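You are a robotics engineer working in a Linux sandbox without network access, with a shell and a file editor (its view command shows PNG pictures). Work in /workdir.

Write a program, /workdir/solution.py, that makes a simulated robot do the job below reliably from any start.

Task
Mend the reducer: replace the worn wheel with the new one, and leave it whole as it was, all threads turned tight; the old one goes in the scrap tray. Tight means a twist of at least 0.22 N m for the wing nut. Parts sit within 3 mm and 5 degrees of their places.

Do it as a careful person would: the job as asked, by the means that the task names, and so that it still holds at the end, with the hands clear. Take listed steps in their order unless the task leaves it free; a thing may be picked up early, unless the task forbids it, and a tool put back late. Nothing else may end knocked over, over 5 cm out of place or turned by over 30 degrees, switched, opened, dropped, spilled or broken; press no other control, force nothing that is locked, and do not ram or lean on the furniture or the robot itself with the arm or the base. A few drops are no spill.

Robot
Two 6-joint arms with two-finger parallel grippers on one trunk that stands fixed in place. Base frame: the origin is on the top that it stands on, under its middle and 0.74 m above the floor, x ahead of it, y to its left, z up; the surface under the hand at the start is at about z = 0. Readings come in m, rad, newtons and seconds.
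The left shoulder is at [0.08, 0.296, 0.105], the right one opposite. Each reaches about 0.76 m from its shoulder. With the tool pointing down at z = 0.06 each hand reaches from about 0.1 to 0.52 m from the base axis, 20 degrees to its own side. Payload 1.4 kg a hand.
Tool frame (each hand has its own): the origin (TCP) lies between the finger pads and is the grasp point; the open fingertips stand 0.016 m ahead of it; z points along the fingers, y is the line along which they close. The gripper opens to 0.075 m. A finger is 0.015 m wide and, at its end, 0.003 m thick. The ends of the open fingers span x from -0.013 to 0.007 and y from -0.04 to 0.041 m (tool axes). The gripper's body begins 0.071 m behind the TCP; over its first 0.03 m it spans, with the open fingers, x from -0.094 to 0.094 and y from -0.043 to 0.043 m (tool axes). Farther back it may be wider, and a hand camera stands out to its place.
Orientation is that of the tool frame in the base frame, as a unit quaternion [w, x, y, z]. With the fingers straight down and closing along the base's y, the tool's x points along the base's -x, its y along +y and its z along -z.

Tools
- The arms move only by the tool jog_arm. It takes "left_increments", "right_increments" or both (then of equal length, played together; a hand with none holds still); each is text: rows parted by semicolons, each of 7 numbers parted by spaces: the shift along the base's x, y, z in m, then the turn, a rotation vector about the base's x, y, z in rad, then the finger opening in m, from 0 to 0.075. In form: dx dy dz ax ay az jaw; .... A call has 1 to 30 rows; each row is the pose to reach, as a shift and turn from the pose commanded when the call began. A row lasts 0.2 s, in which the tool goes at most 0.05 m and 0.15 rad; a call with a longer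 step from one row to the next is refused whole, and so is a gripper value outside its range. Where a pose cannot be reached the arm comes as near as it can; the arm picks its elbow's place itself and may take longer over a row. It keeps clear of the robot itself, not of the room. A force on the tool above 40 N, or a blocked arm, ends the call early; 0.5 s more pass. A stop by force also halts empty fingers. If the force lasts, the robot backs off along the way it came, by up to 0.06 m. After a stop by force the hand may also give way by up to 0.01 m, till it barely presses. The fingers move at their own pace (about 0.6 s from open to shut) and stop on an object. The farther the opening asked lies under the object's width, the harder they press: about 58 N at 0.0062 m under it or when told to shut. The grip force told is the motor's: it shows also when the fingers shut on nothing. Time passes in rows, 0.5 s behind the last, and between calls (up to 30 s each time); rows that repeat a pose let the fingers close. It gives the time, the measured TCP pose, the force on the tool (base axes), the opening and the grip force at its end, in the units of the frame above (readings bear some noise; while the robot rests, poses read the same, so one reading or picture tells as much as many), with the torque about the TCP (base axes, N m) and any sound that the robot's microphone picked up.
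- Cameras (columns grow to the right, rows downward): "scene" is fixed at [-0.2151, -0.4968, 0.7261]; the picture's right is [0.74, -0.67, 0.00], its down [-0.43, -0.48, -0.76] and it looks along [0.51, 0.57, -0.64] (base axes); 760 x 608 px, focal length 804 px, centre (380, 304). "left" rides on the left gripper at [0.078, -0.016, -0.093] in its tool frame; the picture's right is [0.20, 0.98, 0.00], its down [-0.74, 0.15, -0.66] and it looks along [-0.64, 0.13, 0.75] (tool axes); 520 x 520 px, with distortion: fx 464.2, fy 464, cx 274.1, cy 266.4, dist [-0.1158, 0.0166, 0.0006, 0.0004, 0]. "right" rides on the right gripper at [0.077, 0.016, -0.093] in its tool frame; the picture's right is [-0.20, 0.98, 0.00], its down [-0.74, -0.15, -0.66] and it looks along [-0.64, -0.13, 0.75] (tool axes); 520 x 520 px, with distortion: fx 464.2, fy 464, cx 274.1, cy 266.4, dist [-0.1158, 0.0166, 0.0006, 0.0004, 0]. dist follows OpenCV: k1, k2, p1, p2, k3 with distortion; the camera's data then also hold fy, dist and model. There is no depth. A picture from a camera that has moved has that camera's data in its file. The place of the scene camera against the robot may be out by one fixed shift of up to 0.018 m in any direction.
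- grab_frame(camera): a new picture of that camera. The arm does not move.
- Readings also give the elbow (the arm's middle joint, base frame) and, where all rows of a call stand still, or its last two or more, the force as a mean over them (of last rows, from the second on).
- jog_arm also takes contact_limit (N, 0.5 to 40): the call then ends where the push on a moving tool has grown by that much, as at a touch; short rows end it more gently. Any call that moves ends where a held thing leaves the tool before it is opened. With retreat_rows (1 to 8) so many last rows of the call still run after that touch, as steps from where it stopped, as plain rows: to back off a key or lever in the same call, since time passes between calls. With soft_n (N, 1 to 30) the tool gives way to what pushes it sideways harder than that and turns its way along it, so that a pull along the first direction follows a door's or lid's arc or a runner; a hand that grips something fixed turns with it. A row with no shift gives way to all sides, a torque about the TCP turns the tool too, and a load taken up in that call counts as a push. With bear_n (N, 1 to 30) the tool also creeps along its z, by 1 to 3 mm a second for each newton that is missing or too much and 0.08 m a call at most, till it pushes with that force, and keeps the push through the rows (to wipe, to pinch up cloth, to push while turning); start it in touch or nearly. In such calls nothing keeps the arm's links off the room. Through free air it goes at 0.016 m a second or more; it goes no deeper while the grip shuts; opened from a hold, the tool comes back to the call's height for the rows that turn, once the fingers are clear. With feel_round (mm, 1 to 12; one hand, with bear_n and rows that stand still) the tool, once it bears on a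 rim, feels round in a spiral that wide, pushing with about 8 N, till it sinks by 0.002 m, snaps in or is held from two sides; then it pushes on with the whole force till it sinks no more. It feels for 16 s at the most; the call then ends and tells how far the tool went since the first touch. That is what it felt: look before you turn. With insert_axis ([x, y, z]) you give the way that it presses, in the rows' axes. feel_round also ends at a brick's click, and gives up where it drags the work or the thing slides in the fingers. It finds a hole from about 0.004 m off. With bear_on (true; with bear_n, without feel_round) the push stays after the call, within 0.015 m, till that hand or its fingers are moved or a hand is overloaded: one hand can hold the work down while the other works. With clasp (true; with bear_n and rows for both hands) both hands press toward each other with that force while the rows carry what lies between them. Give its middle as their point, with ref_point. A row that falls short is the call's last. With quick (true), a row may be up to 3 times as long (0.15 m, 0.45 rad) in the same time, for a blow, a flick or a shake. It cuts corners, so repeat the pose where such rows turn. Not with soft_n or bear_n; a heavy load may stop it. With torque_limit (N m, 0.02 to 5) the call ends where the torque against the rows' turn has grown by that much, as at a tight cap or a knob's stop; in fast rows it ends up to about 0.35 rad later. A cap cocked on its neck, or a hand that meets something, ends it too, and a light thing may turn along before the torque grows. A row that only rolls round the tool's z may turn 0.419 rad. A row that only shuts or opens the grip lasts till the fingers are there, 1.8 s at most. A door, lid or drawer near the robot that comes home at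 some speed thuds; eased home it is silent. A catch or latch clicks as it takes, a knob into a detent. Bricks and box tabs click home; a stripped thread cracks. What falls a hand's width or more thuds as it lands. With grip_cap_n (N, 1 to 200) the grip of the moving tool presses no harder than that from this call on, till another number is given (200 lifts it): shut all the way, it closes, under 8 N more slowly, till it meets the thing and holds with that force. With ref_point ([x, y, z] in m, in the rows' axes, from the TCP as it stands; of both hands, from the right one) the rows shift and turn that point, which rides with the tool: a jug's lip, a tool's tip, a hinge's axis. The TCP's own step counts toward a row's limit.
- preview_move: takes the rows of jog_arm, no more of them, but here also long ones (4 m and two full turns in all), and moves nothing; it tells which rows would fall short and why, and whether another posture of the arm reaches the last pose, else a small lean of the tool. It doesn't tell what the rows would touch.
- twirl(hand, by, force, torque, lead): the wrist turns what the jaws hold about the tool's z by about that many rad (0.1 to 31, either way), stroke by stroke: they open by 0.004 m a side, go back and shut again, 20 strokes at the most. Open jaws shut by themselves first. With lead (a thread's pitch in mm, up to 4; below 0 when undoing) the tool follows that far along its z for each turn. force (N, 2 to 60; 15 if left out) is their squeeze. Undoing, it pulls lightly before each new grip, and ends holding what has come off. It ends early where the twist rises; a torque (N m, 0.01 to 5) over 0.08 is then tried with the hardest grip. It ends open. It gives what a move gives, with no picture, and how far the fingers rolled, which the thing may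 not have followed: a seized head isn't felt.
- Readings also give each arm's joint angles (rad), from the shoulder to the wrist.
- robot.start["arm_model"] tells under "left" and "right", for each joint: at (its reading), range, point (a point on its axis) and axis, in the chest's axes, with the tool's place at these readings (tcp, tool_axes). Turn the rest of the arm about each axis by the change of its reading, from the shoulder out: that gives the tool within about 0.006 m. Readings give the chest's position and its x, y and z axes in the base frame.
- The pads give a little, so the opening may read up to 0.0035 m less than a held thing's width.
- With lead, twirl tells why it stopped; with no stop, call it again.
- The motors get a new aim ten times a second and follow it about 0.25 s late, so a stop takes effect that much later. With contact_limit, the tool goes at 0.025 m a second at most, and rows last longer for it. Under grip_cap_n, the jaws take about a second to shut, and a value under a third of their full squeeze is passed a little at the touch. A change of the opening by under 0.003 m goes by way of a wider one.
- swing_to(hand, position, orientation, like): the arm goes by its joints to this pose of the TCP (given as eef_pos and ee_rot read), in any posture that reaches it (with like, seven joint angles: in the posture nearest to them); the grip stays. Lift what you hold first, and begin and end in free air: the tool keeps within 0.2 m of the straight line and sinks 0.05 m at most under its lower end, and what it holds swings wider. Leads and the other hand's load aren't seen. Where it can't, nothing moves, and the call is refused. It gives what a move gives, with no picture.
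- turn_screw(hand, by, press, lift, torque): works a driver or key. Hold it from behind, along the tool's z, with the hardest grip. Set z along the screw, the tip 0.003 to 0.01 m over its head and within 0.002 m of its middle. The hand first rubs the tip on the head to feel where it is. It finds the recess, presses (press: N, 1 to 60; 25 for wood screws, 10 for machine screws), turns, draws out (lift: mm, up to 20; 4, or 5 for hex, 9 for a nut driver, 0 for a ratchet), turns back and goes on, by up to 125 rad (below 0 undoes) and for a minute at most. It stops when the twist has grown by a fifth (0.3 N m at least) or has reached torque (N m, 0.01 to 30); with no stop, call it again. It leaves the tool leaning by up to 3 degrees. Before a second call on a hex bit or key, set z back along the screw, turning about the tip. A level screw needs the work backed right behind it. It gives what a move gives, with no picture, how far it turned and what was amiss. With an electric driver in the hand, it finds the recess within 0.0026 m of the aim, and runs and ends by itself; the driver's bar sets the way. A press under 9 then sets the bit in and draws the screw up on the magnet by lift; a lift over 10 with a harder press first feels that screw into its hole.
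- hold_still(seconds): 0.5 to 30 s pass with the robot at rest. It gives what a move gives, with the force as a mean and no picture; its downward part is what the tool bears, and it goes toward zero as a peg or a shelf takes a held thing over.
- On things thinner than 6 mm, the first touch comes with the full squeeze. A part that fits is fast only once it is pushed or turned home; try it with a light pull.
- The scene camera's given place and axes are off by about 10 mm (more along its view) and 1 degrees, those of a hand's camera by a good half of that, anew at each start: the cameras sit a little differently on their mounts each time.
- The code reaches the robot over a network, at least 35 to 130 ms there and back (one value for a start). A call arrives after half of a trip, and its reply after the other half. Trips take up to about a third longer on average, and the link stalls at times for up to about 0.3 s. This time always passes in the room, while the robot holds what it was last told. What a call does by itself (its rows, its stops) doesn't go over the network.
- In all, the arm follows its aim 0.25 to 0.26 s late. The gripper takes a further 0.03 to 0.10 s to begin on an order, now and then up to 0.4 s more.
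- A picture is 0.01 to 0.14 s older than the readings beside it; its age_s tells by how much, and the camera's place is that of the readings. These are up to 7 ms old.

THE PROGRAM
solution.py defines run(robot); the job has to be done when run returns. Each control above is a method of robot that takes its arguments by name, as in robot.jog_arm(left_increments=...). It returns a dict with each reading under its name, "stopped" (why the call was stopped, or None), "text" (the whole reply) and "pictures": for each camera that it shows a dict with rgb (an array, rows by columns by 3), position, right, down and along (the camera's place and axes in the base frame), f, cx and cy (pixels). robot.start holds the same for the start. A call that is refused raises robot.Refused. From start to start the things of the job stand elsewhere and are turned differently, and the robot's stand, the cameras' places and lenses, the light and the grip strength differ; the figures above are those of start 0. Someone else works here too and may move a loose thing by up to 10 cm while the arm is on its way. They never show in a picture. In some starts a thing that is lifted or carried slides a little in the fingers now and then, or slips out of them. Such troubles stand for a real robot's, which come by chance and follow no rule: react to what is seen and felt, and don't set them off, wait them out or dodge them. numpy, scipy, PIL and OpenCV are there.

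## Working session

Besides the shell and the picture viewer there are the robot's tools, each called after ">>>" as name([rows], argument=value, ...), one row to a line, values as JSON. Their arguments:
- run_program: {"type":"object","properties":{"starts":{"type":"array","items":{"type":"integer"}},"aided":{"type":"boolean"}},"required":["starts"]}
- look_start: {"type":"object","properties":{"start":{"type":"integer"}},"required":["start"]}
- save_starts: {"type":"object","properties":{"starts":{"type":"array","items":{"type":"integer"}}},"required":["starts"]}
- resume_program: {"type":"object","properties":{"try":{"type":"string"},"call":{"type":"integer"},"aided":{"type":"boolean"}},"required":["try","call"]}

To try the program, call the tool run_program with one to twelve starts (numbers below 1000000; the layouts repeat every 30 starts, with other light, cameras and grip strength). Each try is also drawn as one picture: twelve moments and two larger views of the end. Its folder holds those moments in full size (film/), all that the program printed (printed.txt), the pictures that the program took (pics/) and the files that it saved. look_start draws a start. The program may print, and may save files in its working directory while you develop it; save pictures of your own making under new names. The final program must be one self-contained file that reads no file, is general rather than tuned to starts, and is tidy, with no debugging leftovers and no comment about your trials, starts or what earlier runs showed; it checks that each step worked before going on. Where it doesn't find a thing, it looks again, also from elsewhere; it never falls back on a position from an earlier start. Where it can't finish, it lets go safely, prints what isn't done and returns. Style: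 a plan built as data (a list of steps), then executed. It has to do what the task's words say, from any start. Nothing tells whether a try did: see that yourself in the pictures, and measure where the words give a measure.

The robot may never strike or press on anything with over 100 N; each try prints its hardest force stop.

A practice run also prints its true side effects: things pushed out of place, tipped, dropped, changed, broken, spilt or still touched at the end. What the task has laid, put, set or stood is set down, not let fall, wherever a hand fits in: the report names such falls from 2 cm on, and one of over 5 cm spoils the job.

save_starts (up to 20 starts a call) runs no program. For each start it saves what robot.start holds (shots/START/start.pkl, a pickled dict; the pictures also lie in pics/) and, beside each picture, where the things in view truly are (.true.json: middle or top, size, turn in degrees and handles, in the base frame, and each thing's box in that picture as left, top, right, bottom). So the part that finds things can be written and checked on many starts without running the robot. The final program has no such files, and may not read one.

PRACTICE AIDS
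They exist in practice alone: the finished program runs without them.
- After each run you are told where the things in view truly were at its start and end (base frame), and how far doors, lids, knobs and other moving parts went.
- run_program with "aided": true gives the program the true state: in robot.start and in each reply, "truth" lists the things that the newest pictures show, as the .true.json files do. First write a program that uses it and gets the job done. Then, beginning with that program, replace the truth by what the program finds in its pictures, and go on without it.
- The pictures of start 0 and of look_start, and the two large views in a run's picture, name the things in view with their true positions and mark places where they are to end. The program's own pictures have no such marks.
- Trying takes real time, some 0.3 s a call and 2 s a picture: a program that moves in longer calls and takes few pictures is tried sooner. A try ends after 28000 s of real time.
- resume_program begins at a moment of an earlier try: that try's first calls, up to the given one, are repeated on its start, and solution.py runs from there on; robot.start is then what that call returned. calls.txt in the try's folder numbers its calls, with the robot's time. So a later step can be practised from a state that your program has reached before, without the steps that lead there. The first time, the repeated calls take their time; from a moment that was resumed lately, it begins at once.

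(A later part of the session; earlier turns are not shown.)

```bash
cd /workdir && sed -n 1,400p src/h_job.py
```

```text
# ---------------------------------------------------------------- handling the parts

BASE = 128              # how far an arm's base stands out from its foot
ROCKING = DEG * np.array([1.2, -1.2, 2.5, -2.5, 4.5, -4.5])
TIGHT = 0.52            # N m as the mean of two readings, of which the wrist's own friction makes about 0.1
WINDUP = 2.0            # N m per radian at most, once a nut bears on the cover

Leg = namedtuple("Leg", "cost grip goal carrier")


class Fitter(Bench):
    """Takes, carries, fits and screws the parts.  `gripped` is the width of what the fingers hold.
    While that is a nut, `wrist` is the hand's yaw, which ranges over a half turn from `stroke`.
    `key` is the side of the shaft that bore the key, and `shaft_turn` how far it has been knocked round.
    `home` is where the reducer stood, if it had to be moved."""

    gripped = stroke = wrist = key = shaft_turn = home = None

    # choosing grips and ways

    def strain(self, arm, part, T, carrier):
        """For each of YAWS, how awkward it is for an arm to hold a part that stands at T."""
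        strain, postures = np.full(len(YAWS), np.inf), {}
        mounted = carrier is self.reducer
        if mounted and arm is not self.main:
            return strain
        heights = self.table.heights([self.bulk, *self.besides(part)], 6)
        for k, yaw in enumerate(YAWS):
            grip = part.grip_pose(T, yaw)
            q, points = arm.joints_for(grip), np.r_[apply(grip, hand_points(part.opening + 8)), arm.wrist_points(grip)]
            if q is None or abs(q[5]) > arm.chain.range[5, 1] - 0.15:
                continue
            if arm.joints_for(raised(grip, part.peg + 3 - T[2, 3] if mounted else 32)) is None:
                continue
            squeeze = 0 if mounted else max(0, 6 - self.clearance(points, heights), 20 - trunk_room(grip))
            if squeeze < 14:
                strain[k], postures[k] = q[5] ** 2 + 0.4 * squeeze + 5 * part.failures(yaw), q
        order = sorted(postures, key=lambda k: postures[k][5])
        for side in (order[len(order) // 2:], order[:len(order) // 2][::-1]) if arm is self.arm else ():
            while side and (rows := arm.barred([postures[k] for k in side], part.opening + 8)):
                strain[side[rows[0]]], side = np.inf, side[rows[0] + 1:]
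        return strain + 2 * (np.isinf(np.roll(strain, 1)) | np.isinf(np.roll(strain, -1)))

    def easiest(self, part, start, goals, carrier, before, after):
        """The easiest leg from a pose to one of the goals, given the strains at both ends."""
        def along(strain, T):
            return strain[np.round((yaw_of(T) + part.grips) / YAWS[1]).astype(int) % len(YAWS)]
        costs = np.array([along(before, start) + along(after, goal) for goal in goals])
        goal, grip = np.unravel_index(np.argmin(costs), costs.shape)
        return Leg(costs[goal, grip], part.grips[grip], goals[goal], carrier)

    def free_places(self, part, arms):
        """Places near the reducer.  A light part goes farther out, to the middle of the arm's reach
        and clear of the ways that the heavy ones take."""
        places, hub, cover = self.table.places, self.reducer.at[:3, 3], self.cover
        liking = -0.1 * np.abs(norm(places - hub) - (270 if part.light else 0))
        if part.light:
            parked = next(self.free_places(cover, [self.main]), cover.at) if cover.carrier else cover.at
            ways = np.vstack([np.linspace(hub, end[:3, 3], 10) for end in (self.tray.at, self.new.at, parked)])
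            liking += 0.3 * np.minimum(norm(places[..., None, :] - ways).min(-1), 135)
            liking -= 0.25 * np.maximum(np.abs(norm(places[..., :2] - self.arm.foot) - 275) - 20, 0)
        return self.table.free_places(part.radius, self.besides(part), arms, liking)

    def next_leg(self, part, goals, carrier):
        """How the arm in use brings a part to one of the goals, or else to a place on the table
        from which it can be brought there.  Without goals, any free place will do."""
        arm = self.arm
        here = self.strain(arm, part, part.at, part.carrier)
        ends = {other: self.strain(other, part, goals[0], carrier) for other in self.arms} if goals else {arm: None}
        if goals and (leg := self.easiest(part, part.at, goals, carrier, here, ends[arm])).cost < np.inf:
            return leg
        for other in sorted(ends, key=lambda other: other is not arm):
            if np.isinf(here).all() or goals and np.isinf(ends[other]).all():
                continue
            least, best = np.inf, None
            for rank, place in enumerate(self.free_places(part, {arm, other})):
                down = self.strain(arm, part, place, None)
                up = down if other is arm else self.strain(other, part, place, None)
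                for yaw in YAWS:
                    leg = self.easiest(part, part.at, [turned(place, yaw)], None, here, down)
                    onward = self.easiest(part, leg.goal, goals, carrier, up, ends[other]).cost if goals else 0
                    if leg.cost + onward + 0.5 * rank < least:
                        least, best = leg.cost + onward + 0.5 * rank, leg
                if least < here.min() + 2:
                    break
            if best:
                return best
        return None

    def first_clear(self, part, holds):
        """Of some (cost, tool pose, width) for holding a part, the cheapest that the hand can get to,
        if need be with less of a margin."""
        arm, heights = self.arm, self.table.heights(self.besides(part), 4) + 0.1
        closer = self.table.heights(self.besides(part), 0 if part.light else 4) + 0.1 - np.minimum(self.table.slope, 40)
        for obstacles, (_, T, width) in itertools.product([heights, closer], sorted(holds, key=lambda hold: hold[0])):
            jaw, poses = part.clear_of(width), [raised(T, 25), T @ pose([0, 0, -25]), T]
            points = hand_points(jaw)
            points = points[(np.abs(points[:, 1]) > jaw / 2) | (points[:, 2] < -55)]
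            room = min(self.clearance(apply(P, points), obstacles) for P in poses)
            if room > (3 if part.toppled else -1) and self.clearance(arm.wrist_points(T), heights) > 0:
                inward = pose(np.r_[-15 * heading(arm.bearing(T)), 0])
                path = [arm.joints_for(P) for P in poses + [inward @ P for P in poses]]
                if all(q is not None for q in path) and not arm.barred(path, jaw):
                    part.failed.append(yaw_of(T))
                    return T, width
        raise Trouble(f"the hand has no room for the {part.name}")

    def awkwardness(self, T):
        """A cost for how far the wrist is rolled, the tool leans and the gripper crowds the trunk in pose T."""
        roll, lean = wrap(yaw_of(T) - self.arm.bearing(T)), np.pi - lean_of(T)
        return 0.1 * roll ** 2 + 0.5 * lean ** 2 + 0.05 * max(0, 20 - trunk_room(T))

    # taking

    def check_mounted(self, part):
        if not self.inspect(part):
            raise Trouble(f"the {part.name} is not to be seen in the reducer")

    def grasp(self, part, grip):
        """Shut the fingers on a part, with the hand at yaw `grip` against it."""
        def target(above):
            return raised(part.grip_pose(part.at, yaw_of(part.at) + grip), above)
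        arm, mounted = self.arm, part.carrier is self.reducer
        part.failed.append(yaw_of(target(0)))
        self.travel(target(max(part.peg - part.at[2, 3] - 10, 25) if mounted else 25),
                    part.opening + (0 if mounted else 8), within=2)
        for above in (12, 0):
            shot = self.arm.snap()
            if mounted:
                self.align(shot)
            elif not self.follow(shot, part):
                raise Trouble(f"the {part.name} is not where it was")
            arm.go(target(above), pace=8, within=1.2 if above else 0.7)
        self.shut(part, part.width)

    def shut(self, part, width):
        self.arm.go(width - 6.5, free=False)
        if abs(self.arm.width - width) > 2.5:
            raise Trouble(f"the fingers missed the {part.name}")
        self.gripped = width
        part.failed.clear()

    def lost_hold(self):
        return abs(self.arm.width - self.gripped) > 4

    def check_hold(self, shot):
        """Measure how the held part sits in the fingers; it may have slid down, tipped or turned.
        If the picture does not show that, the part counts as fallen."""
        def merit(fit):
            return fit.score - 0.04 * abs((inv(pads) @ fit.at @ inv(part.at) @ pads)[0, 3])
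        arm, part = self.arm, self.held
        axes, pads = arm.at[:3, :3], arm.at @ pose([0, 0, PADS])
        if self.lost_hold():
            raise Trouble(f"the {part.name} has slipped out")
        if part.fallen:
            return
        fit = refined([(shot, ())], part.shape, part.at, (0.7, 0.7, 0.7, 0.5, 0.7, 1.5), axes)
        for turns in ([0], (-14, -10, -6, -3, 3, 6, 10, 14)):
            guesses = [pads @ pose([0, 0, slid], rot([0, tipped * DEG, 0]) @ rz(turn * DEG)) @ inv(pads) @ part.at
                       for slid in (-3, 0, 3, 6, 9) for tipped in range(-20, 21, 5) for turn in turns]
            loose = max((refined([(shot, ())], part.shape, T, (1.2, 1, 2, 1.5, 4, 3), axes, (6, 4, 3, 3, 2, 2))
                         for T in likely_poses(shot, part.shape, guesses, (), 24, 5)), key=merit)
            fit = loose if merit(loose) > merit(fit) + 0.06 else fit
            if fit.score > 0.55:
                break
        if fit.score < 0.4 or abs(arm.width - self.gripped) > 2.5:
            part.fallen = True
            raise Trouble(f"the {part.name} has slipped")
        part.put(fit.at, arm)

    def carrying(self, T):
        """The tool's pose that brings the held part to T."""
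        return T @ inv(self.held.local)

    def feed(self, T, slack, floor=-np.inf):
        """Slide the held part along its peg to T, rocking it if it catches.
        Tells whether it came within `slack` of there, or of the height `floor` that stops it."""
        def arrived():
            return abs(self.held.at[2, 3] - max(T[2, 3], floor)) < slack
        self.arm.go(self.carrying(T), pace=4, free=False)
        for start, end in zip(np.r_[0, ROCKING], ROCKING):
            if arrived():
                break
            turns = np.linspace(start, end, int(abs(end - start) / (0.5 * DEG)) + 2)[1:]
            self.arm.go(*[self.carrying(turned(T, turn)) for turn in turns], free=False)
        return arrived()

    def draw_off(self):
        """Lift the held part straight off its peg."""
        part = self.held
        base = upright(*(self.reducer.at @ part.seat)[:2, 3], 0, yaw_of(part.at))
        first = min(part.at[2, 3] + 8, part.peg + 3)
        for z in np.linspace(first, part.peg + 3, int((part.peg + 3 - first) / 12) + 2):
            if not self.feed(raised(base, z), 5):
                raise Trouble(f"the {part.name} does not come off")

    def lift(self, height):
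        """Lift the held part off the table.  Close to an arm's base it would catch, so it is drawn aside first."""
        arm, part = self.arm, self.held
        away = min((part.at[:2, 3] - other.foot for other in self.arms), key=norm)
        aside = pose(np.r_[max(0, BASE + part.radius - norm(away)) * unit(away), 0]) @ arm.at
        way = [raised(arm.at, 4), raised(aside, 8), raised(aside, height)]
        arm.go(*map(arm.leaning, way), pace=5, free=False)

    def take(self, part, grip):
        arm, mounted = self.arm, part.carrier is self.reducer
        self.grasp(part, grip)
        hand = inv(self.reducer.at) @ arm.at
        self.put(part, part.at, arm)
        part.local[1, 3], arm.load = 0, part.weight * UP
        if mounted:
            self.draw_off()
        else:
            self.lift(12)
        shot = self.arm.snap()
        self.check_hold(shot)
        if mounted and part is self.worn and self.key is None:
            self.key = yaw_of(hand @ part.local) + keyway_turn(shot, part.at)
            self.new.seat = turned(self.new.seat, self.key)

    # putting

    def release(self, part):
        """Ease the pressure, open the fingers and lift them clear of a part."""
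        self.arm.load = np.zeros(3)
        self.arm.go(part.clear_of(self.gripped) if part.fallen else part.opening, free=False)
        self.arm.go(self.arm.leaning(raised(self.arm.at, 55 if part.fallen else 28)), pace=8)

    def let_go(self, carrier):
        part = self.held
        self.put(part, part.at if part.fallen else level(part.at), carrier)
        self.release(part)

    def set_down(self, goal, carrier):
        """Stand the held part on the table or in the tray."""
        arm, part = self.arm, self.held
        if carrier:
            if not self.see(carrier):
                raise Trouble(f"the {carrier.name} is not where it was")
            goal = pose(carrier.at[:3, 3] + 4 * UP, goal[:3, :3])
        self.travel(self.carrying(raised(goal, 12)), within=2.5)
        self.check_hold(self.arm.snap())
        for depth in (3, 6, 9, 12):
            arm.go(arm.leaning(self.carrying(raised(goal, -depth))), pace=4, free=False)
            if part.at[2, 3] > goal[2, 3] - depth + 2.3:
                break
        if not -8 < part.at[2, 3] - goal[2, 3] < (14 if part.fallen else 8):
            raise Trouble(f"the {part.name} finds no footing")
        self.let_go(carrier)
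        if not (part.fallen or self.follow(self.arm.snap(), part) or self.see(part)):
            raise Trouble(f"the {part.name} does not stand where it was put")

    def slide_on(self, goal):
        """Thread the held part on its peg and lower it as far as it goes."""
        def target(z, shift=(0, 0)):
            onto_key = self.shaft_turn if part is self.new and z > 37 else 0
            return self.reducer.at @ upright(*part.seat[:2, 3] + shift, z, yaw + onto_key)
        arm, part, yaw = self.arm, self.held, yaw_of(inv(self.reducer.at) @ goal)
        self.travel(self.carrying(target(part.peg + 16)))
        for shift in ((0, 0), (0.9, 0.5), (-0.9, 0.5), (0, -1)):
            for within in (1.0, 0.5):
                shot = self.arm.snap()
                self.check_hold(shot)
                if lean_of(pose(R=DOWN) @ part.local) > 7 * DEG:
                    raise Trouble(f"the {part.name} has tipped in the fingers")
                self.align(shot)
                arm.go(self.carrying(target(part.peg + 3, shift)), within=within)
            heights = np.linspace(part.peg - 5, part.rest - 4, int((part.peg - part.rest - 2) / 7) + 2)
            if (all(self.feed(target(z), 4.2) for z in heights[:-1])
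                    and self.feed(target(heights[-1]), 1.5, part.rest)):
                self.let_go(self.reducer)
                shot = self.arm.snap()
                self.align(shot)
                if not self.on_peg(shot, part):
                    self.check_mounted(part)
                return
            self.draw_off()
        raise Trouble(f"the {part.name} does not go on")

    def lay_down(self):
        """Put the held part on a free place, as nearly upright as the hand can turn it."""
        part, holds = self.held, []
        for rank, place in enumerate(self.free_places(part, [self.arm])):
            for yaw, pitch in itertools.product(YAWS[::2], range(-45, 46, 5)):
                T = part.lying(place[:3, 3], (hand_pose(0, 0, 0, yaw, pitch * DEG) @ part.local)[:3, :3])
                tool = self.carrying(T)
                steady = any(low <= lean_of(T) / DEG <= high for low, high in part.steady)
                cost = 1.5 * lean_of(T) + (0 if steady else 3) + self.awkwardness(tool) + 0.03 * rank
                holds.append((cost + part.failures(yaw), tool, self.gripped))
        tool, _ = self.first_clear(part, holds)
        self.set_down(tool @ part.local, None)
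        part.failed.clear()

    def leaning_holds(self, part):
        """The ways of taking a part across its spans, as (cost, tool pose, width).  A light part can
        also be pinched askew, and by the corners of the fingertips where the ground keeps them up."""
        ground, rolls = apply(part.at, part.hull)[:, 2].min(), (-0.4, -0.2, 0, 0.2, 0.4) if part.light else [0]
        for span in part.spans:
            tips = box((-8, 6), np.array([-1, 1]) * (part.clear_of(span.width) / 2 + 3), [TIP])
            for yaw, pitch, roll in itertools.product(span.yaws, DEG * np.array(span.pitches), rolls):
                T = part.at @ hand_pose(0, 0, span.height, yaw, pitch) @ pose(R=rot([roll, 0, 0])) @ pose([0, 0, -PADS])
                lift = max(0, max(ground, 0) - apply(T, tips)[:, 2].min()) if part.light else 0
                if lean_of(T) > 130 * DEG and lift < 8:
                    cost = abs(pitch) - 0.6 * min(abs(pitch), 0.7) + 3 * abs(roll) + self.awkwardness(T)
                    yield cost + part.failures(yaw_of(T)), raised(T, lift), span.width

    def stand_up(self, part):
        """With a leaning hand, take a part that has fallen or stands in a cramped place,
        and put it on a free place as nearly upright as may be."""
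        arm = self.arm
        T, width = self.first_clear(part, self.leaning_holds(part))
        self.travel(T @ pose([0, 0, -25]), part.clear_of(width), within=2)
        grip, shot = inv(part.at) @ T, arm.snap()
        fit = self.match(shot, part, [part.at], [2] * 6, 30, part.all_round if lean_of(part.at) > 8 * DEG else None)
        if fit.score > (SEEN if part.light else GLIMPSED):
            part.put(fit.at)
        part.fallen = part.fallen or part.light
        for back in (12, 0):
            arm.go(part.at @ grip @ pose([0, 0, -back]), pace=8, within=1.5)
        self.shut(part, width)
        self.put(part, arm.at @ inv(grip), arm)
        arm.load = part.weight * UP
        self.lift(25)
        self.lay_down()

    def move(self, part, goals, carrier):
        """Make one leg of a part's way to one of the goals."""
        leg = self.next_leg(part, goals, carrier)
        other = next(arm for arm in self.arms if arm is not self.arm)
        if not leg and other.distance(part.at) < REACH + 30 and part.carrier is not self.reducer:
            self.use(other)
            leg = self.see(part) and self.next_leg(part, goals, carrier)
        if part.carrier is not self.reducer and (not leg or len(part.failed) in (2, 3)):
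            self.locate(part, self.arm_for(part.at, None))
            return self.stand_up(part)
        if not leg:
            raise Trouble(f"no arm can move the {part.name}")
        if not leg.carrier and not self.vacant(leg.goal, part.radius):
            raise Trouble(f"the place for the {part.name} is taken")
        self.take(part, leg.grip)
        if leg.carrier is self.reducer:
            self.slide_on(leg.goal)
        else:
            self.set_down(leg.goal, leg.carrier)

    def bring(self, part, arrived, carrier=None, places=()):
        """Move a part, leg by leg, till it has arrived: at one of these places in a carrier, else on the table."""
        for _ in range(8):
            self.locate(part, carrier and self.arm_for(carrier.at, self.main))
            if part.fallen and not arrived():
                self.stand_up(part)
            elif not arrived():
                self.move(part, [carrier.at @ place for place in places], carrier)
            if arrived():
                return
        raise Trouble(f"the {part.name} does not get to its place")

    # screwing

    def stroke_for(self, nut):
        """The hand's least yaw in the easiest half turn that it can give a nut; None if it has no room."""
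        strain = self.strain(self.main, nut, self.reducer.at @ nut.seat, self.reducer)
        totals = sum(np.roll(strain, -k) for k in range(len(YAWS) // 2 + 1))
        return YAWS[np.argmin(totals)] if np.isfinite(totals).any() else None

    def grip_nut(self, nut):
        self.check_mounted(nut)
        self.stroke = self.stroke_for(nut)
        if self.stroke is None:
            raise Trouble(f"the hand has no room to turn the {nut.name}")
        self.wrist = self.stroke + (yaw_of(nut.at) - self.stroke) % np.pi
        self.grasp(nut, self.wrist - yaw_of(nut.at))

    def spin(self, nut, angle, press=0.0):
        """Turn a gripped nut counterclockwise by `angle`, with a new grip after each half turn."""
        def arc(turn, rise=0.0, sink=0.0):
            shares = np.linspace(0, 1, int(abs(turn) / 0.4) + 2)[1:]
            poses = [nut.grip_pose(raised(nut.at, s * rise - sink), self.wrist + s * turn) for s in shares]
            self.wrist += turn
            return poses

        def room():
            return np.clip(angle, self.stroke - self.wrist, self.stroke + np.pi - self.wrist)
        while abs(angle) > 0.02:
            regrip = [nut.opening, *arc(-np.sign(angle) * np.pi), nut.width - 6.5] if abs(room()) < 0.01 else []
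            turn = room()
            rise = np.clip(nut.local[2, 3] + LEAD * turn / (2 * np.pi), nut.seat[2, 3], nut.rest) - nut.local[2, 3]
            self.arm.go(*regrip, *arc(turn, rise, press), quick=True, free=False)
            nut.put(turned(raised(nut.at, rise), turn), self.reducer)
            angle -= turn
            if abs(self.arm.width - nut.width) > 3:
                raise Trouble(f"the fingers lost the {nut.name}")

    # sliding the reducer

    def roomier_place(self):
        """The nearest clear pose for the reducer at which both nuts are farther from the arm's foot."""
        def nearest_nut(shift):
            return min(self.main.distance(pose(shift) @ nut.at) for nut in self.nuts)
        room = self.table.room(self.table.heights([trunk(), self.tray, self.new], 0) == 0)
```

```bash
cd /workdir && sed -n '401,$p' src/h_job.py
```

```text
        corners = apply(self.reducer.at, np.vstack(self.reducer.shape.bodies))
        shifts = [shift for shift in box(range(-90, 91, 5), range(-90, 91, 5), [0])
                  if nearest_nut(shift) > max(148, nearest_nut(0 * UP) + 8)]
        best = min(shifts, key=lambda shift: norm(shift) - 2 * min(25, room[self.table.cells(corners + shift)].min()))
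        return pose(best) @ self.reducer.at

    def slide_reducer(self, goal):
        """Slide and turn the closed reducer to a pose, by the boss of its cover and bearing a part of its weight."""
        arm, reducer, cover = self.main, self.reducer, self.cover
        for slack in (2.5, 2.5, 2.5, 5, 12):
            self.check_mounted(cover)
            way, turn = gap(goal, reducer.at)[:3], wrap(yaw_of(goal) - yaw_of(reducer.at), reducer.period)
            if max(norm(way), 40 * abs(turn)) < slack:
                return
            strain = sum(self.strain(arm, cover, pose(share * way) @ cover.at, reducer) for share in (0, 1))
            self.grasp(cover, self.easiest(cover, cover.at, [cover.at], reducer, strain, strain).grip)
            grip, stood = turned(arm.at, turn), turned(reducer.at, turn)
            aim, moved, going = np.zeros(3), np.zeros(3), True
            arm.load = 12 * UP + 14 * unit(way)
            while going and moved @ unit(way) < norm(way) + 2.5 and norm(aim - moved) < 30:
                left = way + 4 * unit(way) - moved
                aim += unit(left) * min(norm(left), 10)
                going = arm.go(pose(aim) @ grip, pace=3, free=False)
                moved = gap(arm.at, grip)[:3] * [1, 1, 0]
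                reducer.put(pose(moved - 3 * unit(way)) @ stood)
            arm.load = np.zeros(3)
            arm.go(reducer.at @ inv(stood) @ grip, pace=8, free=False)
            self.release(cover)
            if not going:
                cover.failed.append(yaw_of(grip))
        raise Trouble("the reducer does not slide")

    # the steps

    def make_room(self):
        """If the hand would meet its own arm in turning a nut, slide the reducer outward."""
        for _ in range(3):
            self.check_mounted(self.cover)
            if all(self.stroke_for(nut) is not None for nut in self.nuts):
                return
            self.home = self.reducer.at if self.home is None else self.home
            self.slide_reducer(self.roomier_place())

    def slide_back(self):
        if self.home is not None:
            self.slide_reducer(self.home)

    def lay_aside(self, part):
        self.bring(part, lambda: not part.carrier and not part.fallen)

    def unscrew(self, nut):
        if nut.carrier is self.reducer:
            self.grip_nut(nut)
            turns = (nut.rest - nut.local[2, 3]) / LEAD + 0.6
            for _ in range(2):
                self.spin(nut, np.pi * turns)
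                self.align(self.arm.snap())
            self.release(nut)
        self.lay_aside(nut)

    def scrap(self, part):
        """Set a part down in the tray.  If it has fallen in and cannot be taken again, it stays as it lies."""
        def inside():
            return np.all(np.abs(apply(inv(self.tray.at) @ part.at, part.hull)) < (63, 78, 75))
        self.locate(self.tray)
        try:
            self.bring(part, lambda: part.carrier is self.tray and inside(), self.tray,
                       [upright(0, 0, 4, yaw) for yaw in YAWS])
        except Trouble:
            if self.held or not (part.fallen and inside()):
                raise
            self.recover()
            if not (self.survey(part) and inside()):
                raise

    def fit(self, part):
        places = [turned(part.seat, turn) for turn in (YAWS if part in self.nuts else [0])]
        self.bring(part, lambda: self.seated(part), self.reducer, places)

    def fit_wheel(self, part):
        """Look whether the key on the shaft is still where it was, and fit a wheel."""
        self.use(self.main)
        facing = wrap(yaw_of(self.reducer.at @ part.seat) + np.pi - self.main.bearing(self.reducer.at))
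        shot = self.view(raised(self.reducer.at, 50), np.clip(facing, -1.4, 1.4), 85)
        turn = key_turn(shot, self.reducer.at @ part.seat) if abs(facing) < 2 and self.sight(shot) else 0
        self.shaft_turn = turn if abs(turn) > ROCKING.max() else 0
        self.fit(part)

    def screw_tight(self, nut):
        """Run a nut down till it is nearly home, then turn on by small steps till it is tight."""
        self.grip_nut(nut)
        for _ in range(6):
            turns = (nut.local[2, 3] - nut.seat[2, 3]) / LEAD - 0.6
            if turns < 0.4:
                break
            self.spin(nut, -2 * np.pi * min(turns, 2), 1.5 * (nut.local[2, 3] > nut.rest - 1))
            counted, shot = nut.local, self.arm.snap()
            self.align(shot)
            if not self.on_peg(shot, nut) or nut.local[2, 3] < counted[2, 3] + 1:
                nut.local = counted
        else:
            raise Trouble(f"the {nut.name} does not take the thread")
        highest = [0, 0]
        for _ in range(70):
            self.spin(nut, -max((TIGHT - max(highest)) / WINDUP, 0.08))
            highest = sorted([*highest, self.arm.twist])[1:]
            if np.mean(highest) >= TIGHT:
                break
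        self.release(nut)
        self.check_mounted(nut)
        if np.mean(highest) < TIGHT or nut.local[2, 3] > nut.seat[2, 3] + 1.5:
            raise Trouble(f"the {nut.name} is not tight")

    def recover(self):
        """After a mishap: put down what is still held, and get the hand clear."""
        arm, part = self.arm, self.held
        if part:
            arm.go(arm.jaw, free=False)
            peg = self.reducer.at @ part.seat
            threaded = norm(part.at[:2, 3] - peg[:2, 3]) < 5 and part.at[2, 3] < part.peg - 2
            if self.lost_hold():
                part.fallen, over_peg = True, norm(part.at[:2, 3] - peg[:2, 3]) < 15
                self.put(part, level(part.at), self.reducer if over_peg and part.light else None)
            elif threaded:
                for z in np.arange(part.at[2, 3] - 4, part.rest - 8, -6):
                    if not self.feed(upright(*peg[:2, 3], z, yaw_of(part.at)), 4.2, part.rest):
                        break
                self.let_go(self.reducer)
            else:
                self.lay_down()
        if arm:
            arm.load = np.zeros(3)
            arm.go(min(max(arm.jaw, arm.width + 8), 75), free=False)
            if not arm.aim_known:
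                arm.back_out()
            self.travel(hand_pose(*arm.at[:2, 3], max(arm.at[2, 3], 115), yaw_of(arm.at)))

    def give_up(self):
        self.recover()
        if self.arm:
            self.withdraw()
```

>>> run_program(starts=[490,491,494,495,497,498,499,500,502])

```text
start 490: the program ran to its end; ended at 823 s after 591 calls; force stops 0; side effects: none; picture: runs/057_start490/film.png
truly, at the start (base frame, m): keyed shaft middle [0.22, 0.15, 0.047], turned -180.0 degrees; new wheel middle [0.199, 0.012, 0.016], turned 126.0 degrees; side cover middle [0.22, 0.15, 0.061], turned -90.0 degrees; wing nut middle [0.18, 0.19, 0.069], turned -90.0 degrees; wing nut middle [0.26, 0.11, 0.069], turned -90.0 degrees; scrap tray middle [0.336, -0.199, 0.018], turned -123.0 degrees; reducer housing middle [0.227, 0.14, 0.036], turned -90.0 degrees; leaflet middle [0.465, 0.17, 0.133], turned -100.0 degrees
truly, at the end (base frame, m): keyed shaft middle [0.22, 0.15, 0.047], turned 180.0 degrees; side cover middle [0.22, 0.15, 0.061], turned -90.0 degrees; wing nut middle [0.18, 0.19, 0.069], turned 88.0 degrees; wing nut middle [0.26, 0.11, 0.069], turned -87.0 degrees; worn wheel middle [0.338, -0.199, 0.02], turned 87.0 degrees; scrap tray middle [0.336, -0.199, 0.018], turned -123.0 degrees; reducer housing middle [0.227, 0.141, 0.036], turned -90.0 degrees; leaflet middle [0.465, 0.17, 0.133], turned -100.0 degrees
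The reducer is mended.

start 491: the program ran to its end; ended at 1091 s after 802 calls; force stops 0; side effects: none; picture: runs/057_start491/film.png
truly, at the start (base frame, m): keyed shaft middle [0.17, 0.2, 0.047], turned -180.0 degrees; new wheel middle [0.141, 0.01, 0.016], turned -69.0 degrees; side cover middle [0.17, 0.2, 0.061], turned -90.0 degrees; wing nut middle [0.13, 0.24, 0.069], turned -90.0 degrees; wing nut middle [0.21, 0.16, 0.069], turned -90.0 degrees; scrap tray top [0.289, -0.135, 0.004], turned -74.0 degrees; leaflet middle [0.406, 0.234, 0.133], turned -100.0 degrees; reducer housing middle [0.177, 0.19, 0.036], turned -90.0 degrees; scrap tray middle [0.289, -0.135, 0.018], turned -74.0 degrees
truly, at the end (base frame, m): keyed shaft middle [0.164, 0.206, 0.047], turned -179.0 degrees; side cover middle [0.164, 0.206, 0.061], turned -89.0 degrees; wing nut middle [0.123, 0.245, 0.069], turned -95.0 degrees; wing nut middle [0.205, 0.166, 0.069], turned -96.0 degrees; worn wheel middle [0.288, -0.135, 0.02], turned -84.0 degrees; scrap tray top [0.289, -0.135, 0.004], turned -74.0 degrees; leaflet middle [0.406, 0.234, 0.133], turned -100.0 degrees; reducer housing middle [0.171, 0.196, 0.036], turned -89.0 degrees; scrap tray middle [0.289, -0.135, 0.018], turned -74.0 degrees
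fit the new wheel: the left arm was stopped: stopped in row 9 (left hand): the held thing left the tool; the commanded pose is now the measured one
The reducer is mended.

start 494: the program ran to its end; ended at 922 s after 679 calls; force stops 0; side effects: none; picture: runs/057_start494/film.png
truly, at the start (base frame, m): keyed shaft middle [0.22, 0.05, 0.047], turned -180.0 degrees; new wheel middle [0.078, -0.078, 0.016], turned -171.0 degrees; side cover middle [0.22, 0.05, 0.061], turned -90.0 degrees; wing nut middle [0.18, 0.09, 0.069], turned -90.0 degrees; wing nut middle [0.26, 0.01, 0.069], turned -90.0 degrees; scrap tray top [0.247, -0.281, 0.004], turned -61.0 degrees; scrap tray middle [0.247, -0.281, 0.018], turned -61.0 degrees; leaflet middle [0.451, 0.134, 0.133], turned -91.0 degrees; reducer housing middle [0.227, 0.04, 0.036], turned -90.0 degrees
truly, at the end (base frame, m): keyed shaft middle [0.22, 0.05, 0.047], turned -180.0 degrees; side cover middle [0.22, 0.05, 0.061], turned -90.0 degrees; wing nut middle [0.18, 0.09, 0.069], turned 75.0 degrees; wing nut middle [0.26, 0.01, 0.069], turned 95.0 degrees; worn wheel middle [0.249, -0.281, 0.02], turned 109.0 degrees; scrap tray top [0.247, -0.281, 0.004], turned -61.0 degrees; scrap tray middle [0.247, -0.281, 0.018], turned -61.0 degrees; leaflet middle [0.451, 0.134, 0.133], turned -91.0 degrees; reducer housing middle [0.227, 0.04, 0.036], turned -90.0 degrees
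put the worn wheel in the scrap tray: the worn wheel finds no footing
put the worn wheel in the scrap tray: the worn wheel finds no footing
The reducer is mended.

start 495: the program ran to its end; ended at 748 s after 550 calls; force stops 0; side effects: none; picture: runs/057_start495/film.png
truly, at the start (base frame, m): keyed shaft middle [0.22, 0.15, 0.047], turned -180.0 degrees; new wheel middle [0.344, 0.152, 0.016], turned 9.0 degrees; side cover middle [0.22, 0.15, 0.061], turned -90.0 degrees; wing nut middle [0.18, 0.19, 0.069], turned -90.0 degrees; wing nut middle [0.26, 0.11, 0.069], turned -90.0 degrees; scrap tray top [0.174, -0.099, 0.004], turned 100.0 degrees; leaflet middle [0.539, 0.143, 0.133], turned -88.0 degrees; reducer housing middle [0.227, 0.14, 0.036], turned -90.0 degrees; scrap tray middle [0.174, -0.099, 0.018], turned 100.0 degrees
truly, at the end (base frame, m): keyed shaft middle [0.22, 0.15, 0.047], turned -180.0 degrees; steel spacer middle [0.22, 0.15, 0.056], turned -90.0 degrees; side cover middle [0.22, 0.15, 0.061], turned -90.0 degrees; wing nut middle [0.18, 0.19, 0.069], turned 93.0 degrees; wing nut middle [0.26, 0.11, 0.069], turned 95.0 degrees; worn wheel middle [0.174, -0.1, 0.02], turned 150.0 degrees; reducer housing middle [0.227, 0.141, 0.036], turned -90.0 degrees; scrap tray middle [0.174, -0.099, 0.018], turned 100.0 degrees; leaflet middle [0.539, 0.143, 0.133], turned -88.0 degrees
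The reducer is mended.

start 497: the program ran to its end; ended at 714 s after 517 calls; force stops 0; side effects: none; picture: runs/057_start497/film.png
truly, at the start (base frame, m): keyed shaft middle [0.22, -0.15, 0.047], turned -180.0 degrees; new wheel middle [0.162, -0.023, 0.016], turned 53.0 degrees; side cover middle [0.22, -0.15, 0.061], turned -90.0 degrees; wing nut middle [0.18, -0.11, 0.069], turned -90.0 degrees; wing nut middle [0.26, -0.19, 0.069], turned -90.0 degrees; leaflet middle [0.514, -0.207, 0.133], turned -86.0 degrees; reducer housing middle [0.227, -0.16, 0.036], turned -90.0 degrees; scrap tray middle [0.185, -0.517, 0.018], turned -123.0 degrees
truly, at the end (base frame, m): keyed shaft middle [0.22, -0.15, 0.047], turned 180.0 degrees; side cover middle [0.22, -0.15, 0.061], turned -90.0 degrees; wing nut middle [0.18, -0.11, 0.069], turned 18.0 degrees; wing nut middle [0.26, -0.19, 0.069], turned 166.0 degrees; worn wheel middle [0.185, -0.516, 0.02], turned 77.0 degrees; reducer housing middle [0.227, -0.16, 0.036], turned -90.0 degrees; scrap tray middle [0.185, -0.517, 0.018], turned -123.0 degrees; leaflet middle [0.514, -0.207, 0.133], turned -86.0 degrees
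The reducer is mended.

start 498: the program ran to its end; ended at 798 s after 589 calls; force stops 0; side effects: none; picture: runs/057_start498/film.png
truly, at the start (base frame, m): keyed shaft middle [0.22, 0.05, 0.047], turned -180.0 degrees; new wheel middle [0.2, -0.091, 0.016], turned 124.0 degrees; side cover middle [0.22, 0.05, 0.061], turned -90.0 degrees; wing nut middle [0.18, 0.09, 0.069], turned -90.0 degrees; wing nut middle [0.26, 0.01, 0.069], turned -90.0 degrees; scrap tray top [0.304, -0.261, 0.004], turned -82.0 degrees; scrap tray middle [0.304, -0.261, 0.018], turned -82.0 degrees; leaflet middle [0.545, 0.126, 0.133], turned -88.0 degrees; reducer housing middle [0.227, 0.04, 0.036], turned -90.0 degrees
truly, at the end (base frame, m): keyed shaft middle [0.22, 0.05, 0.047], turned 180.0 degrees; side cover middle [0.219, 0.05, 0.061], turned -90.0 degrees; wing nut middle [0.18, 0.09, 0.069], turned 75.0 degrees; wing nut middle [0.26, 0.01, 0.069], turned 76.0 degrees; worn wheel middle [0.303, -0.262, 0.02], turned 88.0 degrees; scrap tray top [0.304, -0.261, 0.004], turned -82.0 degrees; scrap tray middle [0.304, -0.261, 0.018], turned -82.0 degrees; reducer housing middle [0.227, 0.04, 0.036], turned -90.0 degrees; leaflet middle [0.545, 0.126, 0.133], turned -88.0 degrees
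The reducer is mended.

start 499: the program ran to its end; ended at 891 s after 667 calls; force stops 0; side effects: none; picture: runs/057_start499/film.png
truly, at the start (base frame, m): keyed shaft middle [0.22, 0.15, 0.047], turned -180.0 degrees; new wheel middle [0.335, -0.015, 0.016], turned 113.0 degrees; side cover middle [0.22, 0.15, 0.061], turned -90.0 degrees; wing nut middle [0.18, 0.19, 0.069], turned -90.0 degrees; wing nut middle [0.26, 0.11, 0.069], turned -90.0 degrees; scrap tray top [0.337, -0.194, 0.004], turned -105.0 degrees; leaflet middle [0.505, 0.205, 0.133], turned -91.0 degrees; scrap tray middle [0.337, -0.194, 0.018], turned -105.0 degrees; reducer housing middle [0.227, 0.14, 0.036], turned -90.0 degrees
truly, at the end (base frame, m): keyed shaft middle [0.22, 0.15, 0.047], turned -180.0 degrees; side cover middle [0.22, 0.15, 0.061], turned -90.0 degrees; wing nut middle [0.18, 0.19, 0.069], turned 89.0 degrees; wing nut middle [0.26, 0.11, 0.069], turned -81.0 degrees; worn wheel middle [0.338, -0.195, 0.02], turned 94.0 degrees; scrap tray middle [0.337, -0.194, 0.018], turned -105.0 degrees; reducer housing middle [0.227, 0.14, 0.036], turned -90.0 degrees; leaflet middle [0.505, 0.205, 0.133], turned -91.0 degrees
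take off the first wing nut: the reducer is not where it was
The reducer is mended.

start 500: the program ran to its end; ended at 936 s after 692 calls; force stops 0; side effects: none; picture: runs/057_start500/film.png
truly, at the start (base frame, m): keyed shaft middle [0.22, 0.1, 0.047], turned -180.0 degrees; new wheel middle [0.251, -0.071, 0.016], turned -124.0 degrees; side cover middle [0.22, 0.1, 0.061], turned -90.0 degrees; wing nut middle [0.18, 0.14, 0.069], turned -90.0 degrees; wing nut middle [0.26, 0.06, 0.069], turned -90.0 degrees; leaflet middle [0.542, 0.185, 0.133], turned -94.0 degrees; scrap tray middle [0.216, -0.239, 0.018], turned -78.0 degrees; reducer housing middle [0.227, 0.09, 0.036], turned -90.0 degrees
truly, at the end (base frame, m): keyed shaft middle [0.22, 0.1, 0.047], turned 180.0 degrees; side cover middle [0.22, 0.1, 0.061], turned -90.0 degrees; wing nut middle [0.18, 0.14, 0.069], turned 79.0 degrees; wing nut middle [0.26, 0.06, 0.069], turned -95.0 degrees; worn wheel middle [0.217, -0.241, 0.02], turned 103.0 degrees; scrap tray top [0.216, -0.239, 0.004], turned -78.0 degrees; scrap tray middle [0.216, -0.239, 0.018], turned -78.0 degrees; reducer housing middle [0.227, 0.091, 0.036], turned -90.0 degrees; leaflet middle [0.542, 0.185, 0.133], turned -94.0 degrees
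put the worn wheel in the scrap tray: the right arm was stopped: stopped in row 9 (right hand): the held thing left the tool; the commanded pose is now the measured one
put the worn wheel in the scrap tray: the right hand does not get to its place
The reducer is mended.

start 502: the program ran to its end; ended at 833 s after 600 calls; force stops 0; side effects: none; picture: runs/057_start502/film.png
truly, at the start (base frame, m): keyed shaft middle [0.22, 0.05, 0.047], turned -180.0 degrees; new wheel middle [0.277, -0.136, 0.016], turned 131.0 degrees; side cover middle [0.22, 0.05, 0.061], turned -90.0 degrees; wing nut middle [0.18, 0.09, 0.069], turned -90.0 degrees; wing nut middle [0.26, 0.01, 0.069], turned -90.0 degrees; scrap tray top [0.235, -0.31, 0.004], turned -59.0 degrees; leaflet middle [0.496, 0.15, 0.133], turned -84.0 degrees; scrap tray middle [0.235, -0.31, 0.018], turned -59.0 degrees; reducer housing middle [0.227, 0.04, 0.036], turned -90.0 degrees
truly, at the end (base frame, m): keyed shaft middle [0.22, 0.05, 0.047], turned 180.0 degrees; side cover middle [0.22, 0.05, 0.061], turned -90.0 degrees; wing nut middle [0.18, 0.09, 0.069], turned 80.0 degrees; wing nut middle [0.26, 0.01, 0.069], turned 81.0 degrees; worn wheel middle [0.234, -0.313, 0.02], turned 91.0 degrees; scrap tray top [0.235, -0.31, 0.004], turned -59.0 degrees; scrap tray middle [0.235, -0.31, 0.018], turned -59.0 degrees; reducer housing middle [0.227, 0.04, 0.036], turned -90.0 degrees; leaflet middle [0.496, 0.15, 0.133], turned -84.0 degrees
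take off the cover: the left arm was stopped: stopped in row 10 (left hand): the held thing left the tool; the commanded pose is now the measured one
The reducer is mended.
```

>>> run_program(starts=[505,506,508,509,511,512,516,517,518])

```text
start 505: the program ran to its end; ended at 784 s after 572 calls; force stops 0; side effects: none; picture: runs/058_start505/film.png
truly, at the start (base frame, m): keyed shaft middle [0.22, 0.15, 0.047], turned -180.0 degrees; new wheel middle [0.286, -0.018, 0.016], turned 18.0 degrees; side cover middle [0.22, 0.15, 0.061], turned -90.0 degrees; wing nut middle [0.18, 0.19, 0.069], turned -90.0 degrees; wing nut middle [0.26, 0.11, 0.069], turned -90.0 degrees; scrap tray top [0.278, -0.195, 0.004], turned -116.0 degrees; leaflet middle [0.527, 0.208, 0.133], turned -84.0 degrees; scrap tray middle [0.278, -0.195, 0.018], turned -116.0 degrees; reducer housing middle [0.227, 0.14, 0.036], turned -90.0 degrees
truly, at the end (base frame, m): keyed shaft middle [0.22, 0.15, 0.047], turned 180.0 degrees; side cover middle [0.22, 0.15, 0.061], turned -90.0 degrees; wing nut middle [0.26, 0.11, 0.069], turned -85.0 degrees; worn wheel middle [0.278, -0.198, 0.02], turned 104.0 degrees; scrap tray top [0.278, -0.195, 0.004], turned -116.0 degrees; scrap tray middle [0.278, -0.195, 0.018], turned -116.0 degrees; reducer housing middle [0.227, 0.14, 0.036], turned -90.0 degrees; leaflet middle [0.527, 0.208, 0.133], turned -84.0 degrees
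The reducer is mended.

start 506: the program ran to its end; ended at 809 s after 587 calls; force stops 0; side effects: none; picture: runs/058_start506/film.png
truly, at the start (base frame, m): keyed shaft middle [0.22, 0.15, 0.047], turned -180.0 degrees; new wheel middle [0.201, -0.011, 0.016], turned -89.0 degrees; side cover middle [0.22, 0.15, 0.061], turned -90.0 degrees; wing nut middle [0.18, 0.19, 0.069], turned -90.0 degrees; wing nut middle [0.26, 0.11, 0.069], turned -90.0 degrees; scrap tray top [0.259, -0.21, 0.004], turned -63.0 degrees; scrap tray middle [0.259, -0.21, 0.018], turned -63.0 degrees; reducer housing middle [0.227, 0.14, 0.036], turned -90.0 degrees; leaflet middle [0.483, 0.147, 0.133], turned -80.0 degrees
truly, at the end (base frame, m): keyed shaft middle [0.22, 0.15, 0.047], turned 180.0 degrees; side cover middle [0.22, 0.15, 0.061], turned -90.0 degrees; wing nut middle [0.18, 0.19, 0.069], turned 94.0 degrees; wing nut middle [0.26, 0.11, 0.069], turned -92.0 degrees; worn wheel middle [0.251, -0.216, 0.02], turned 87.0 degrees; scrap tray top [0.259, -0.21, 0.004], turned -63.0 degrees; scrap tray middle [0.259, -0.21, 0.018], turned -63.0 degrees; reducer housing middle [0.227, 0.14, 0.036], turned -90.0 degrees; leaflet middle [0.483, 0.147, 0.133], turned -80.0 degrees
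The reducer is mended.

start 508: the program ran to its end; ended at 956 s after 705 calls; force stops 0; side effects: none; picture: runs/058_start508/film.png
truly, at the start (base frame, m): keyed shaft middle [0.22, 0.1, 0.047], turned -180.0 degrees; new wheel middle [0.305, -0.027, 0.016], turned -1.0 degrees; side cover middle [0.22, 0.1, 0.061], turned -90.0 degrees; wing nut middle [0.18, 0.14, 0.069], turned -90.0 degrees; wing nut middle [0.26, 0.06, 0.069], turned -90.0 degrees; scrap tray top [0.32, -0.201, 0.004], turned -81.0 degrees; scrap tray middle [0.32, -0.201, 0.018], turned -81.0 degrees; leaflet middle [0.509, 0.115, 0.133], turned -82.0 degrees; reducer housing middle [0.227, 0.09, 0.036], turned -90.0 degrees
truly, at the end (base frame, m): keyed shaft middle [0.22, 0.1, 0.047], turned -180.0 degrees; side cover middle [0.22, 0.1, 0.061], turned -90.0 degrees; wing nut middle [0.26, 0.06, 0.069], turned -95.0 degrees; worn wheel middle [0.319, -0.201, 0.02], turned 99.0 degrees; scrap tray top [0.32, -0.201, 0.004], turned -81.0 degrees; scrap tray middle [0.32, -0.201, 0.018], turned -81.0 degrees; reducer housing middle [0.227, 0.09, 0.036], turned -90.0 degrees; leaflet middle [0.509, 0.115, 0.133], turned -82.0 degrees
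fit the cover: the left arm was stopped: stopped in row 11 (left hand): the held thing left the tool; the commanded pose is now the measured one
The reducer is mended.

start 509: the program ran to its end; ended at 851 s after 622 calls; force stops 0; side effects: none; picture: runs/058_start509/film.png
truly, at the start (base frame, m): keyed shaft middle [0.22, 0.15, 0.047], turned -180.0 degrees; new wheel middle [0.31, -0.026, 0.016], turned 51.0 degrees; side cover middle [0.22, 0.15, 0.061], turned -90.0 degrees; wing nut middle [0.18, 0.19, 0.069], turned -90.0 degrees; wing nut middle [0.26, 0.11, 0.069], turned -90.0 degrees; scrap tray top [0.357, -0.187, 0.004], turned -61.0 degrees; leaflet middle [0.488, 0.201, 0.133], turned -91.0 degrees; scrap tray middle [0.357, -0.187, 0.018], turned -61.0 degrees; reducer housing middle [0.227, 0.14, 0.036], turned -90.0 degrees
truly, at the end (base frame, m): keyed shaft middle [0.22, 0.15, 0.047], turned 180.0 degrees; side cover middle [0.22, 0.15, 0.061], turned -90.0 degrees; wing nut middle [0.18, 0.19, 0.069], turned 94.0 degrees; wing nut middle [0.26, 0.11, 0.069], turned -82.0 degrees; worn wheel middle [0.357, -0.188, 0.02], turned 118.0 degrees; scrap tray top [0.357, -0.187, 0.004], turned -61.0 degrees; reducer housing middle [0.227, 0.14, 0.036], turned -90.0 degrees; scrap tray middle [0.357, -0.187, 0.018], turned -61.0 degrees; leaflet middle [0.488, 0.201, 0.133], turned -91.0 degrees
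fit the cover: the left arm was stopped: stopped in row 9 (left hand): the held thing left the tool; the commanded pose is now the measured one
The reducer is mended.

start 511: the program ran to its end; ended at 834 s after 624 calls; force stops 0; side effects: none; picture: runs/058_start511/film.png
truly, at the start (base frame, m): keyed shaft middle [0.22, 0.05, 0.047], turned -180.0 degrees; new wheel middle [0.057, -0.101, 0.016], turned -148.0 degrees; side cover middle [0.22, 0.05, 0.061], turned -90.0 degrees; wing nut middle [0.18, 0.09, 0.069], turned -90.0 degrees; wing nut middle [0.26, 0.01, 0.069], turned -90.0 degrees; leaflet middle [0.518, 0.091, 0.133], turned -95.0 degrees; scrap tray middle [0.203, -0.211, 0.018], turned -95.0 degrees; reducer housing middle [0.227, 0.04, 0.036], turned -90.0 degrees
truly, at the end (base frame, m): keyed shaft middle [0.22, 0.05, 0.047], turned 180.0 degrees; side cover middle [0.22, 0.05, 0.061], turned -90.0 degrees; wing nut middle [0.18, 0.09, 0.069], turned 72.0 degrees; wing nut middle [0.26, 0.01, 0.069], turned 87.0 degrees; worn wheel middle [0.208, -0.211, 0.02], turned 94.0 degrees; scrap tray middle [0.203, -0.211, 0.018], turned -95.0 degrees; reducer housing middle [0.227, 0.04, 0.036], turned -90.0 degrees; leaflet middle [0.518, 0.091, 0.133], turned -95.0 degrees
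The reducer is mended.

start 512: the program ran to its end; ended at 826 s after 590 calls; force stops 0; side effects: none; picture: runs/058_start512/film.png
truly, at the start (base frame, m): keyed shaft middle [0.22, 0.15, 0.047], turned -180.0 degrees; new wheel middle [0.108, -0.02, 0.016], turned -165.0 degrees; side cover middle [0.22, 0.15, 0.061], turned -90.0 degrees; wing nut middle [0.18, 0.19, 0.069], turned -90.0 degrees; wing nut middle [0.26, 0.11, 0.069], turned -90.0 degrees; scrap tray top [0.281, -0.206, 0.004], turned -91.0 degrees; scrap tray middle [0.281, -0.206, 0.018], turned -91.0 degrees; reducer housing middle [0.227, 0.14, 0.036], turned -90.0 degrees; leaflet middle [0.432, 0.109, 0.133], turned -91.0 degrees
truly, at the end (base frame, m): keyed shaft middle [0.22, 0.15, 0.047], turned 179.0 degrees; side cover middle [0.22, 0.15, 0.061], turned -90.0 degrees; wing nut middle [0.18, 0.19, 0.069], turned 93.0 degrees; wing nut middle [0.26, 0.11, 0.069], turned -87.0 degrees; worn wheel middle [0.283, -0.206, 0.02], turned 79.0 degrees; scrap tray top [0.281, -0.206, 0.004], turned -91.0 degrees; scrap tray middle [0.281, -0.206, 0.018], turned -91.0 degrees; reducer housing middle [0.227, 0.14, 0.036], turned -90.0 degrees; leaflet middle [0.432, 0.109, 0.133], turned -91.0 degrees
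put the worn wheel in the scrap tray: the left arm was stopped: stopped in row 1 (left hand): the held thing left the tool; the commanded pose is now the measured one
The reducer is mended.

start 516: the program ran to its end; ended at 857 s after 620 calls; force stops 0; side effects: none; picture: runs/058_start516/film.png
truly, at the start (base frame, m): keyed shaft middle [0.22, 0.05, 0.047], turned -180.0 degrees; new wheel middle [0.092, -0.121, 0.016], turned 174.0 degrees; side cover middle [0.22, 0.05, 0.061], turned -90.0 degrees; wing nut middle [0.18, 0.09, 0.069], turned -90.0 degrees; wing nut middle [0.26, 0.01, 0.069], turned -90.0 degrees; scrap tray top [0.221, -0.252, 0.004], turned -92.0 degrees; scrap tray middle [0.221, -0.252, 0.018], turned -92.0 degrees; leaflet middle [0.518, 0.033, 0.133], turned -85.0 degrees; reducer housing middle [0.227, 0.04, 0.036], turned -90.0 degrees
truly, at the end (base frame, m): keyed shaft middle [0.22, 0.05, 0.047], turned -180.0 degrees; side cover middle [0.22, 0.049, 0.061], turned -90.0 degrees; wing nut middle [0.18, 0.09, 0.069], turned 72.0 degrees; wing nut middle [0.26, 0.01, 0.069], turned 83.0 degrees; worn wheel middle [0.22, -0.253, 0.02], turned 178.0 degrees; scrap tray top [0.221, -0.252, 0.004], turned -92.0 degrees; scrap tray middle [0.221, -0.252, 0.018], turned -92.0 degrees; reducer housing middle [0.227, 0.04, 0.036], turned -90.0 degrees; leaflet middle [0.518, 0.033, 0.133], turned -85.0 degrees
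The reducer is mended.

start 517: the program ran to its end; ended at 861 s after 584 calls; force stops 0; side effects: none; picture: runs/058_start517/film.png
truly, at the start (base frame, m): keyed shaft middle [0.22, 0.15, 0.047], turned -180.0 degrees; new wheel middle [0.085, 0.09, 0.016], turned 47.0 degrees; side cover middle [0.22, 0.15, 0.061], turned -90.0 degrees; wing nut middle [0.18, 0.19, 0.069], turned -90.0 degrees; wing nut middle [0.26, 0.11, 0.069], turned -90.0 degrees; scrap tray top [0.203, -0.103, 0.004], turned -73.0 degrees; leaflet middle [0.473, 0.246, 0.133], turned -104.0 degrees; reducer housing middle [0.227, 0.14, 0.036], turned -90.0 degrees; scrap tray middle [0.203, -0.103, 0.018], turned -73.0 degrees
truly, at the end (base frame, m): keyed shaft middle [0.22, 0.15, 0.047], turned 180.0 degrees; side cover middle [0.219, 0.15, 0.061], turned -90.0 degrees; wing nut middle [0.18, 0.19, 0.069], turned 94.0 degrees; wing nut middle [0.26, 0.11, 0.069], turned -86.0 degrees; worn wheel middle [0.202, -0.103, 0.02], turned 146.0 degrees; scrap tray top [0.203, -0.103, 0.004], turned -73.0 degrees; reducer housing middle [0.227, 0.14, 0.036], turned -90.0 degrees; leaflet middle [0.473, 0.246, 0.133], turned -104.0 degrees; scrap tray middle [0.203, -0.103, 0.018], turned -73.0 degrees
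The reducer is mended.

start 518: the program ran to its end; ended at 724 s after 546 calls; force stops 0; side effects: none; picture: runs/058_start518/film.png
truly, at the start (base frame, m): keyed shaft middle [0.22, -0.15, 0.047], turned -180.0 degrees; new wheel middle [0.318, -0.002, 0.016], turned -90.0 degrees; side cover middle [0.22, -0.15, 0.061], turned -90.0 degrees; wing nut middle [0.18, -0.11, 0.069], turned -90.0 degrees; wing nut middle [0.26, -0.19, 0.069], turned -90.0 degrees; reducer housing middle [0.227, -0.16, 0.036], turned -90.0 degrees; leaflet middle [0.544, -0.083, 0.133], turned -93.0 degrees; scrap tray middle [0.189, -0.511, 0.018], turned -103.0 degrees
truly, at the end (base frame, m): keyed shaft middle [0.22, -0.15, 0.047], turned 180.0 degrees; side cover middle [0.22, -0.15, 0.061], turned -90.0 degrees; wing nut middle [0.18, -0.11, 0.069], turned 15.0 degrees; wing nut middle [0.26, -0.19, 0.069], turned 165.0 degrees; worn wheel middle [0.186, -0.511, 0.02], turned 76.0 degrees; scrap tray top [0.189, -0.511, 0.004], turned -103.0 degrees; reducer housing middle [0.227, -0.16, 0.036], turned -90.0 degrees; scrap tray middle [0.189, -0.511, 0.018], turned -103.0 degrees; leaflet middle [0.544, -0.083, 0.133], turned -93.0 degrees
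The reducer is mended.
```

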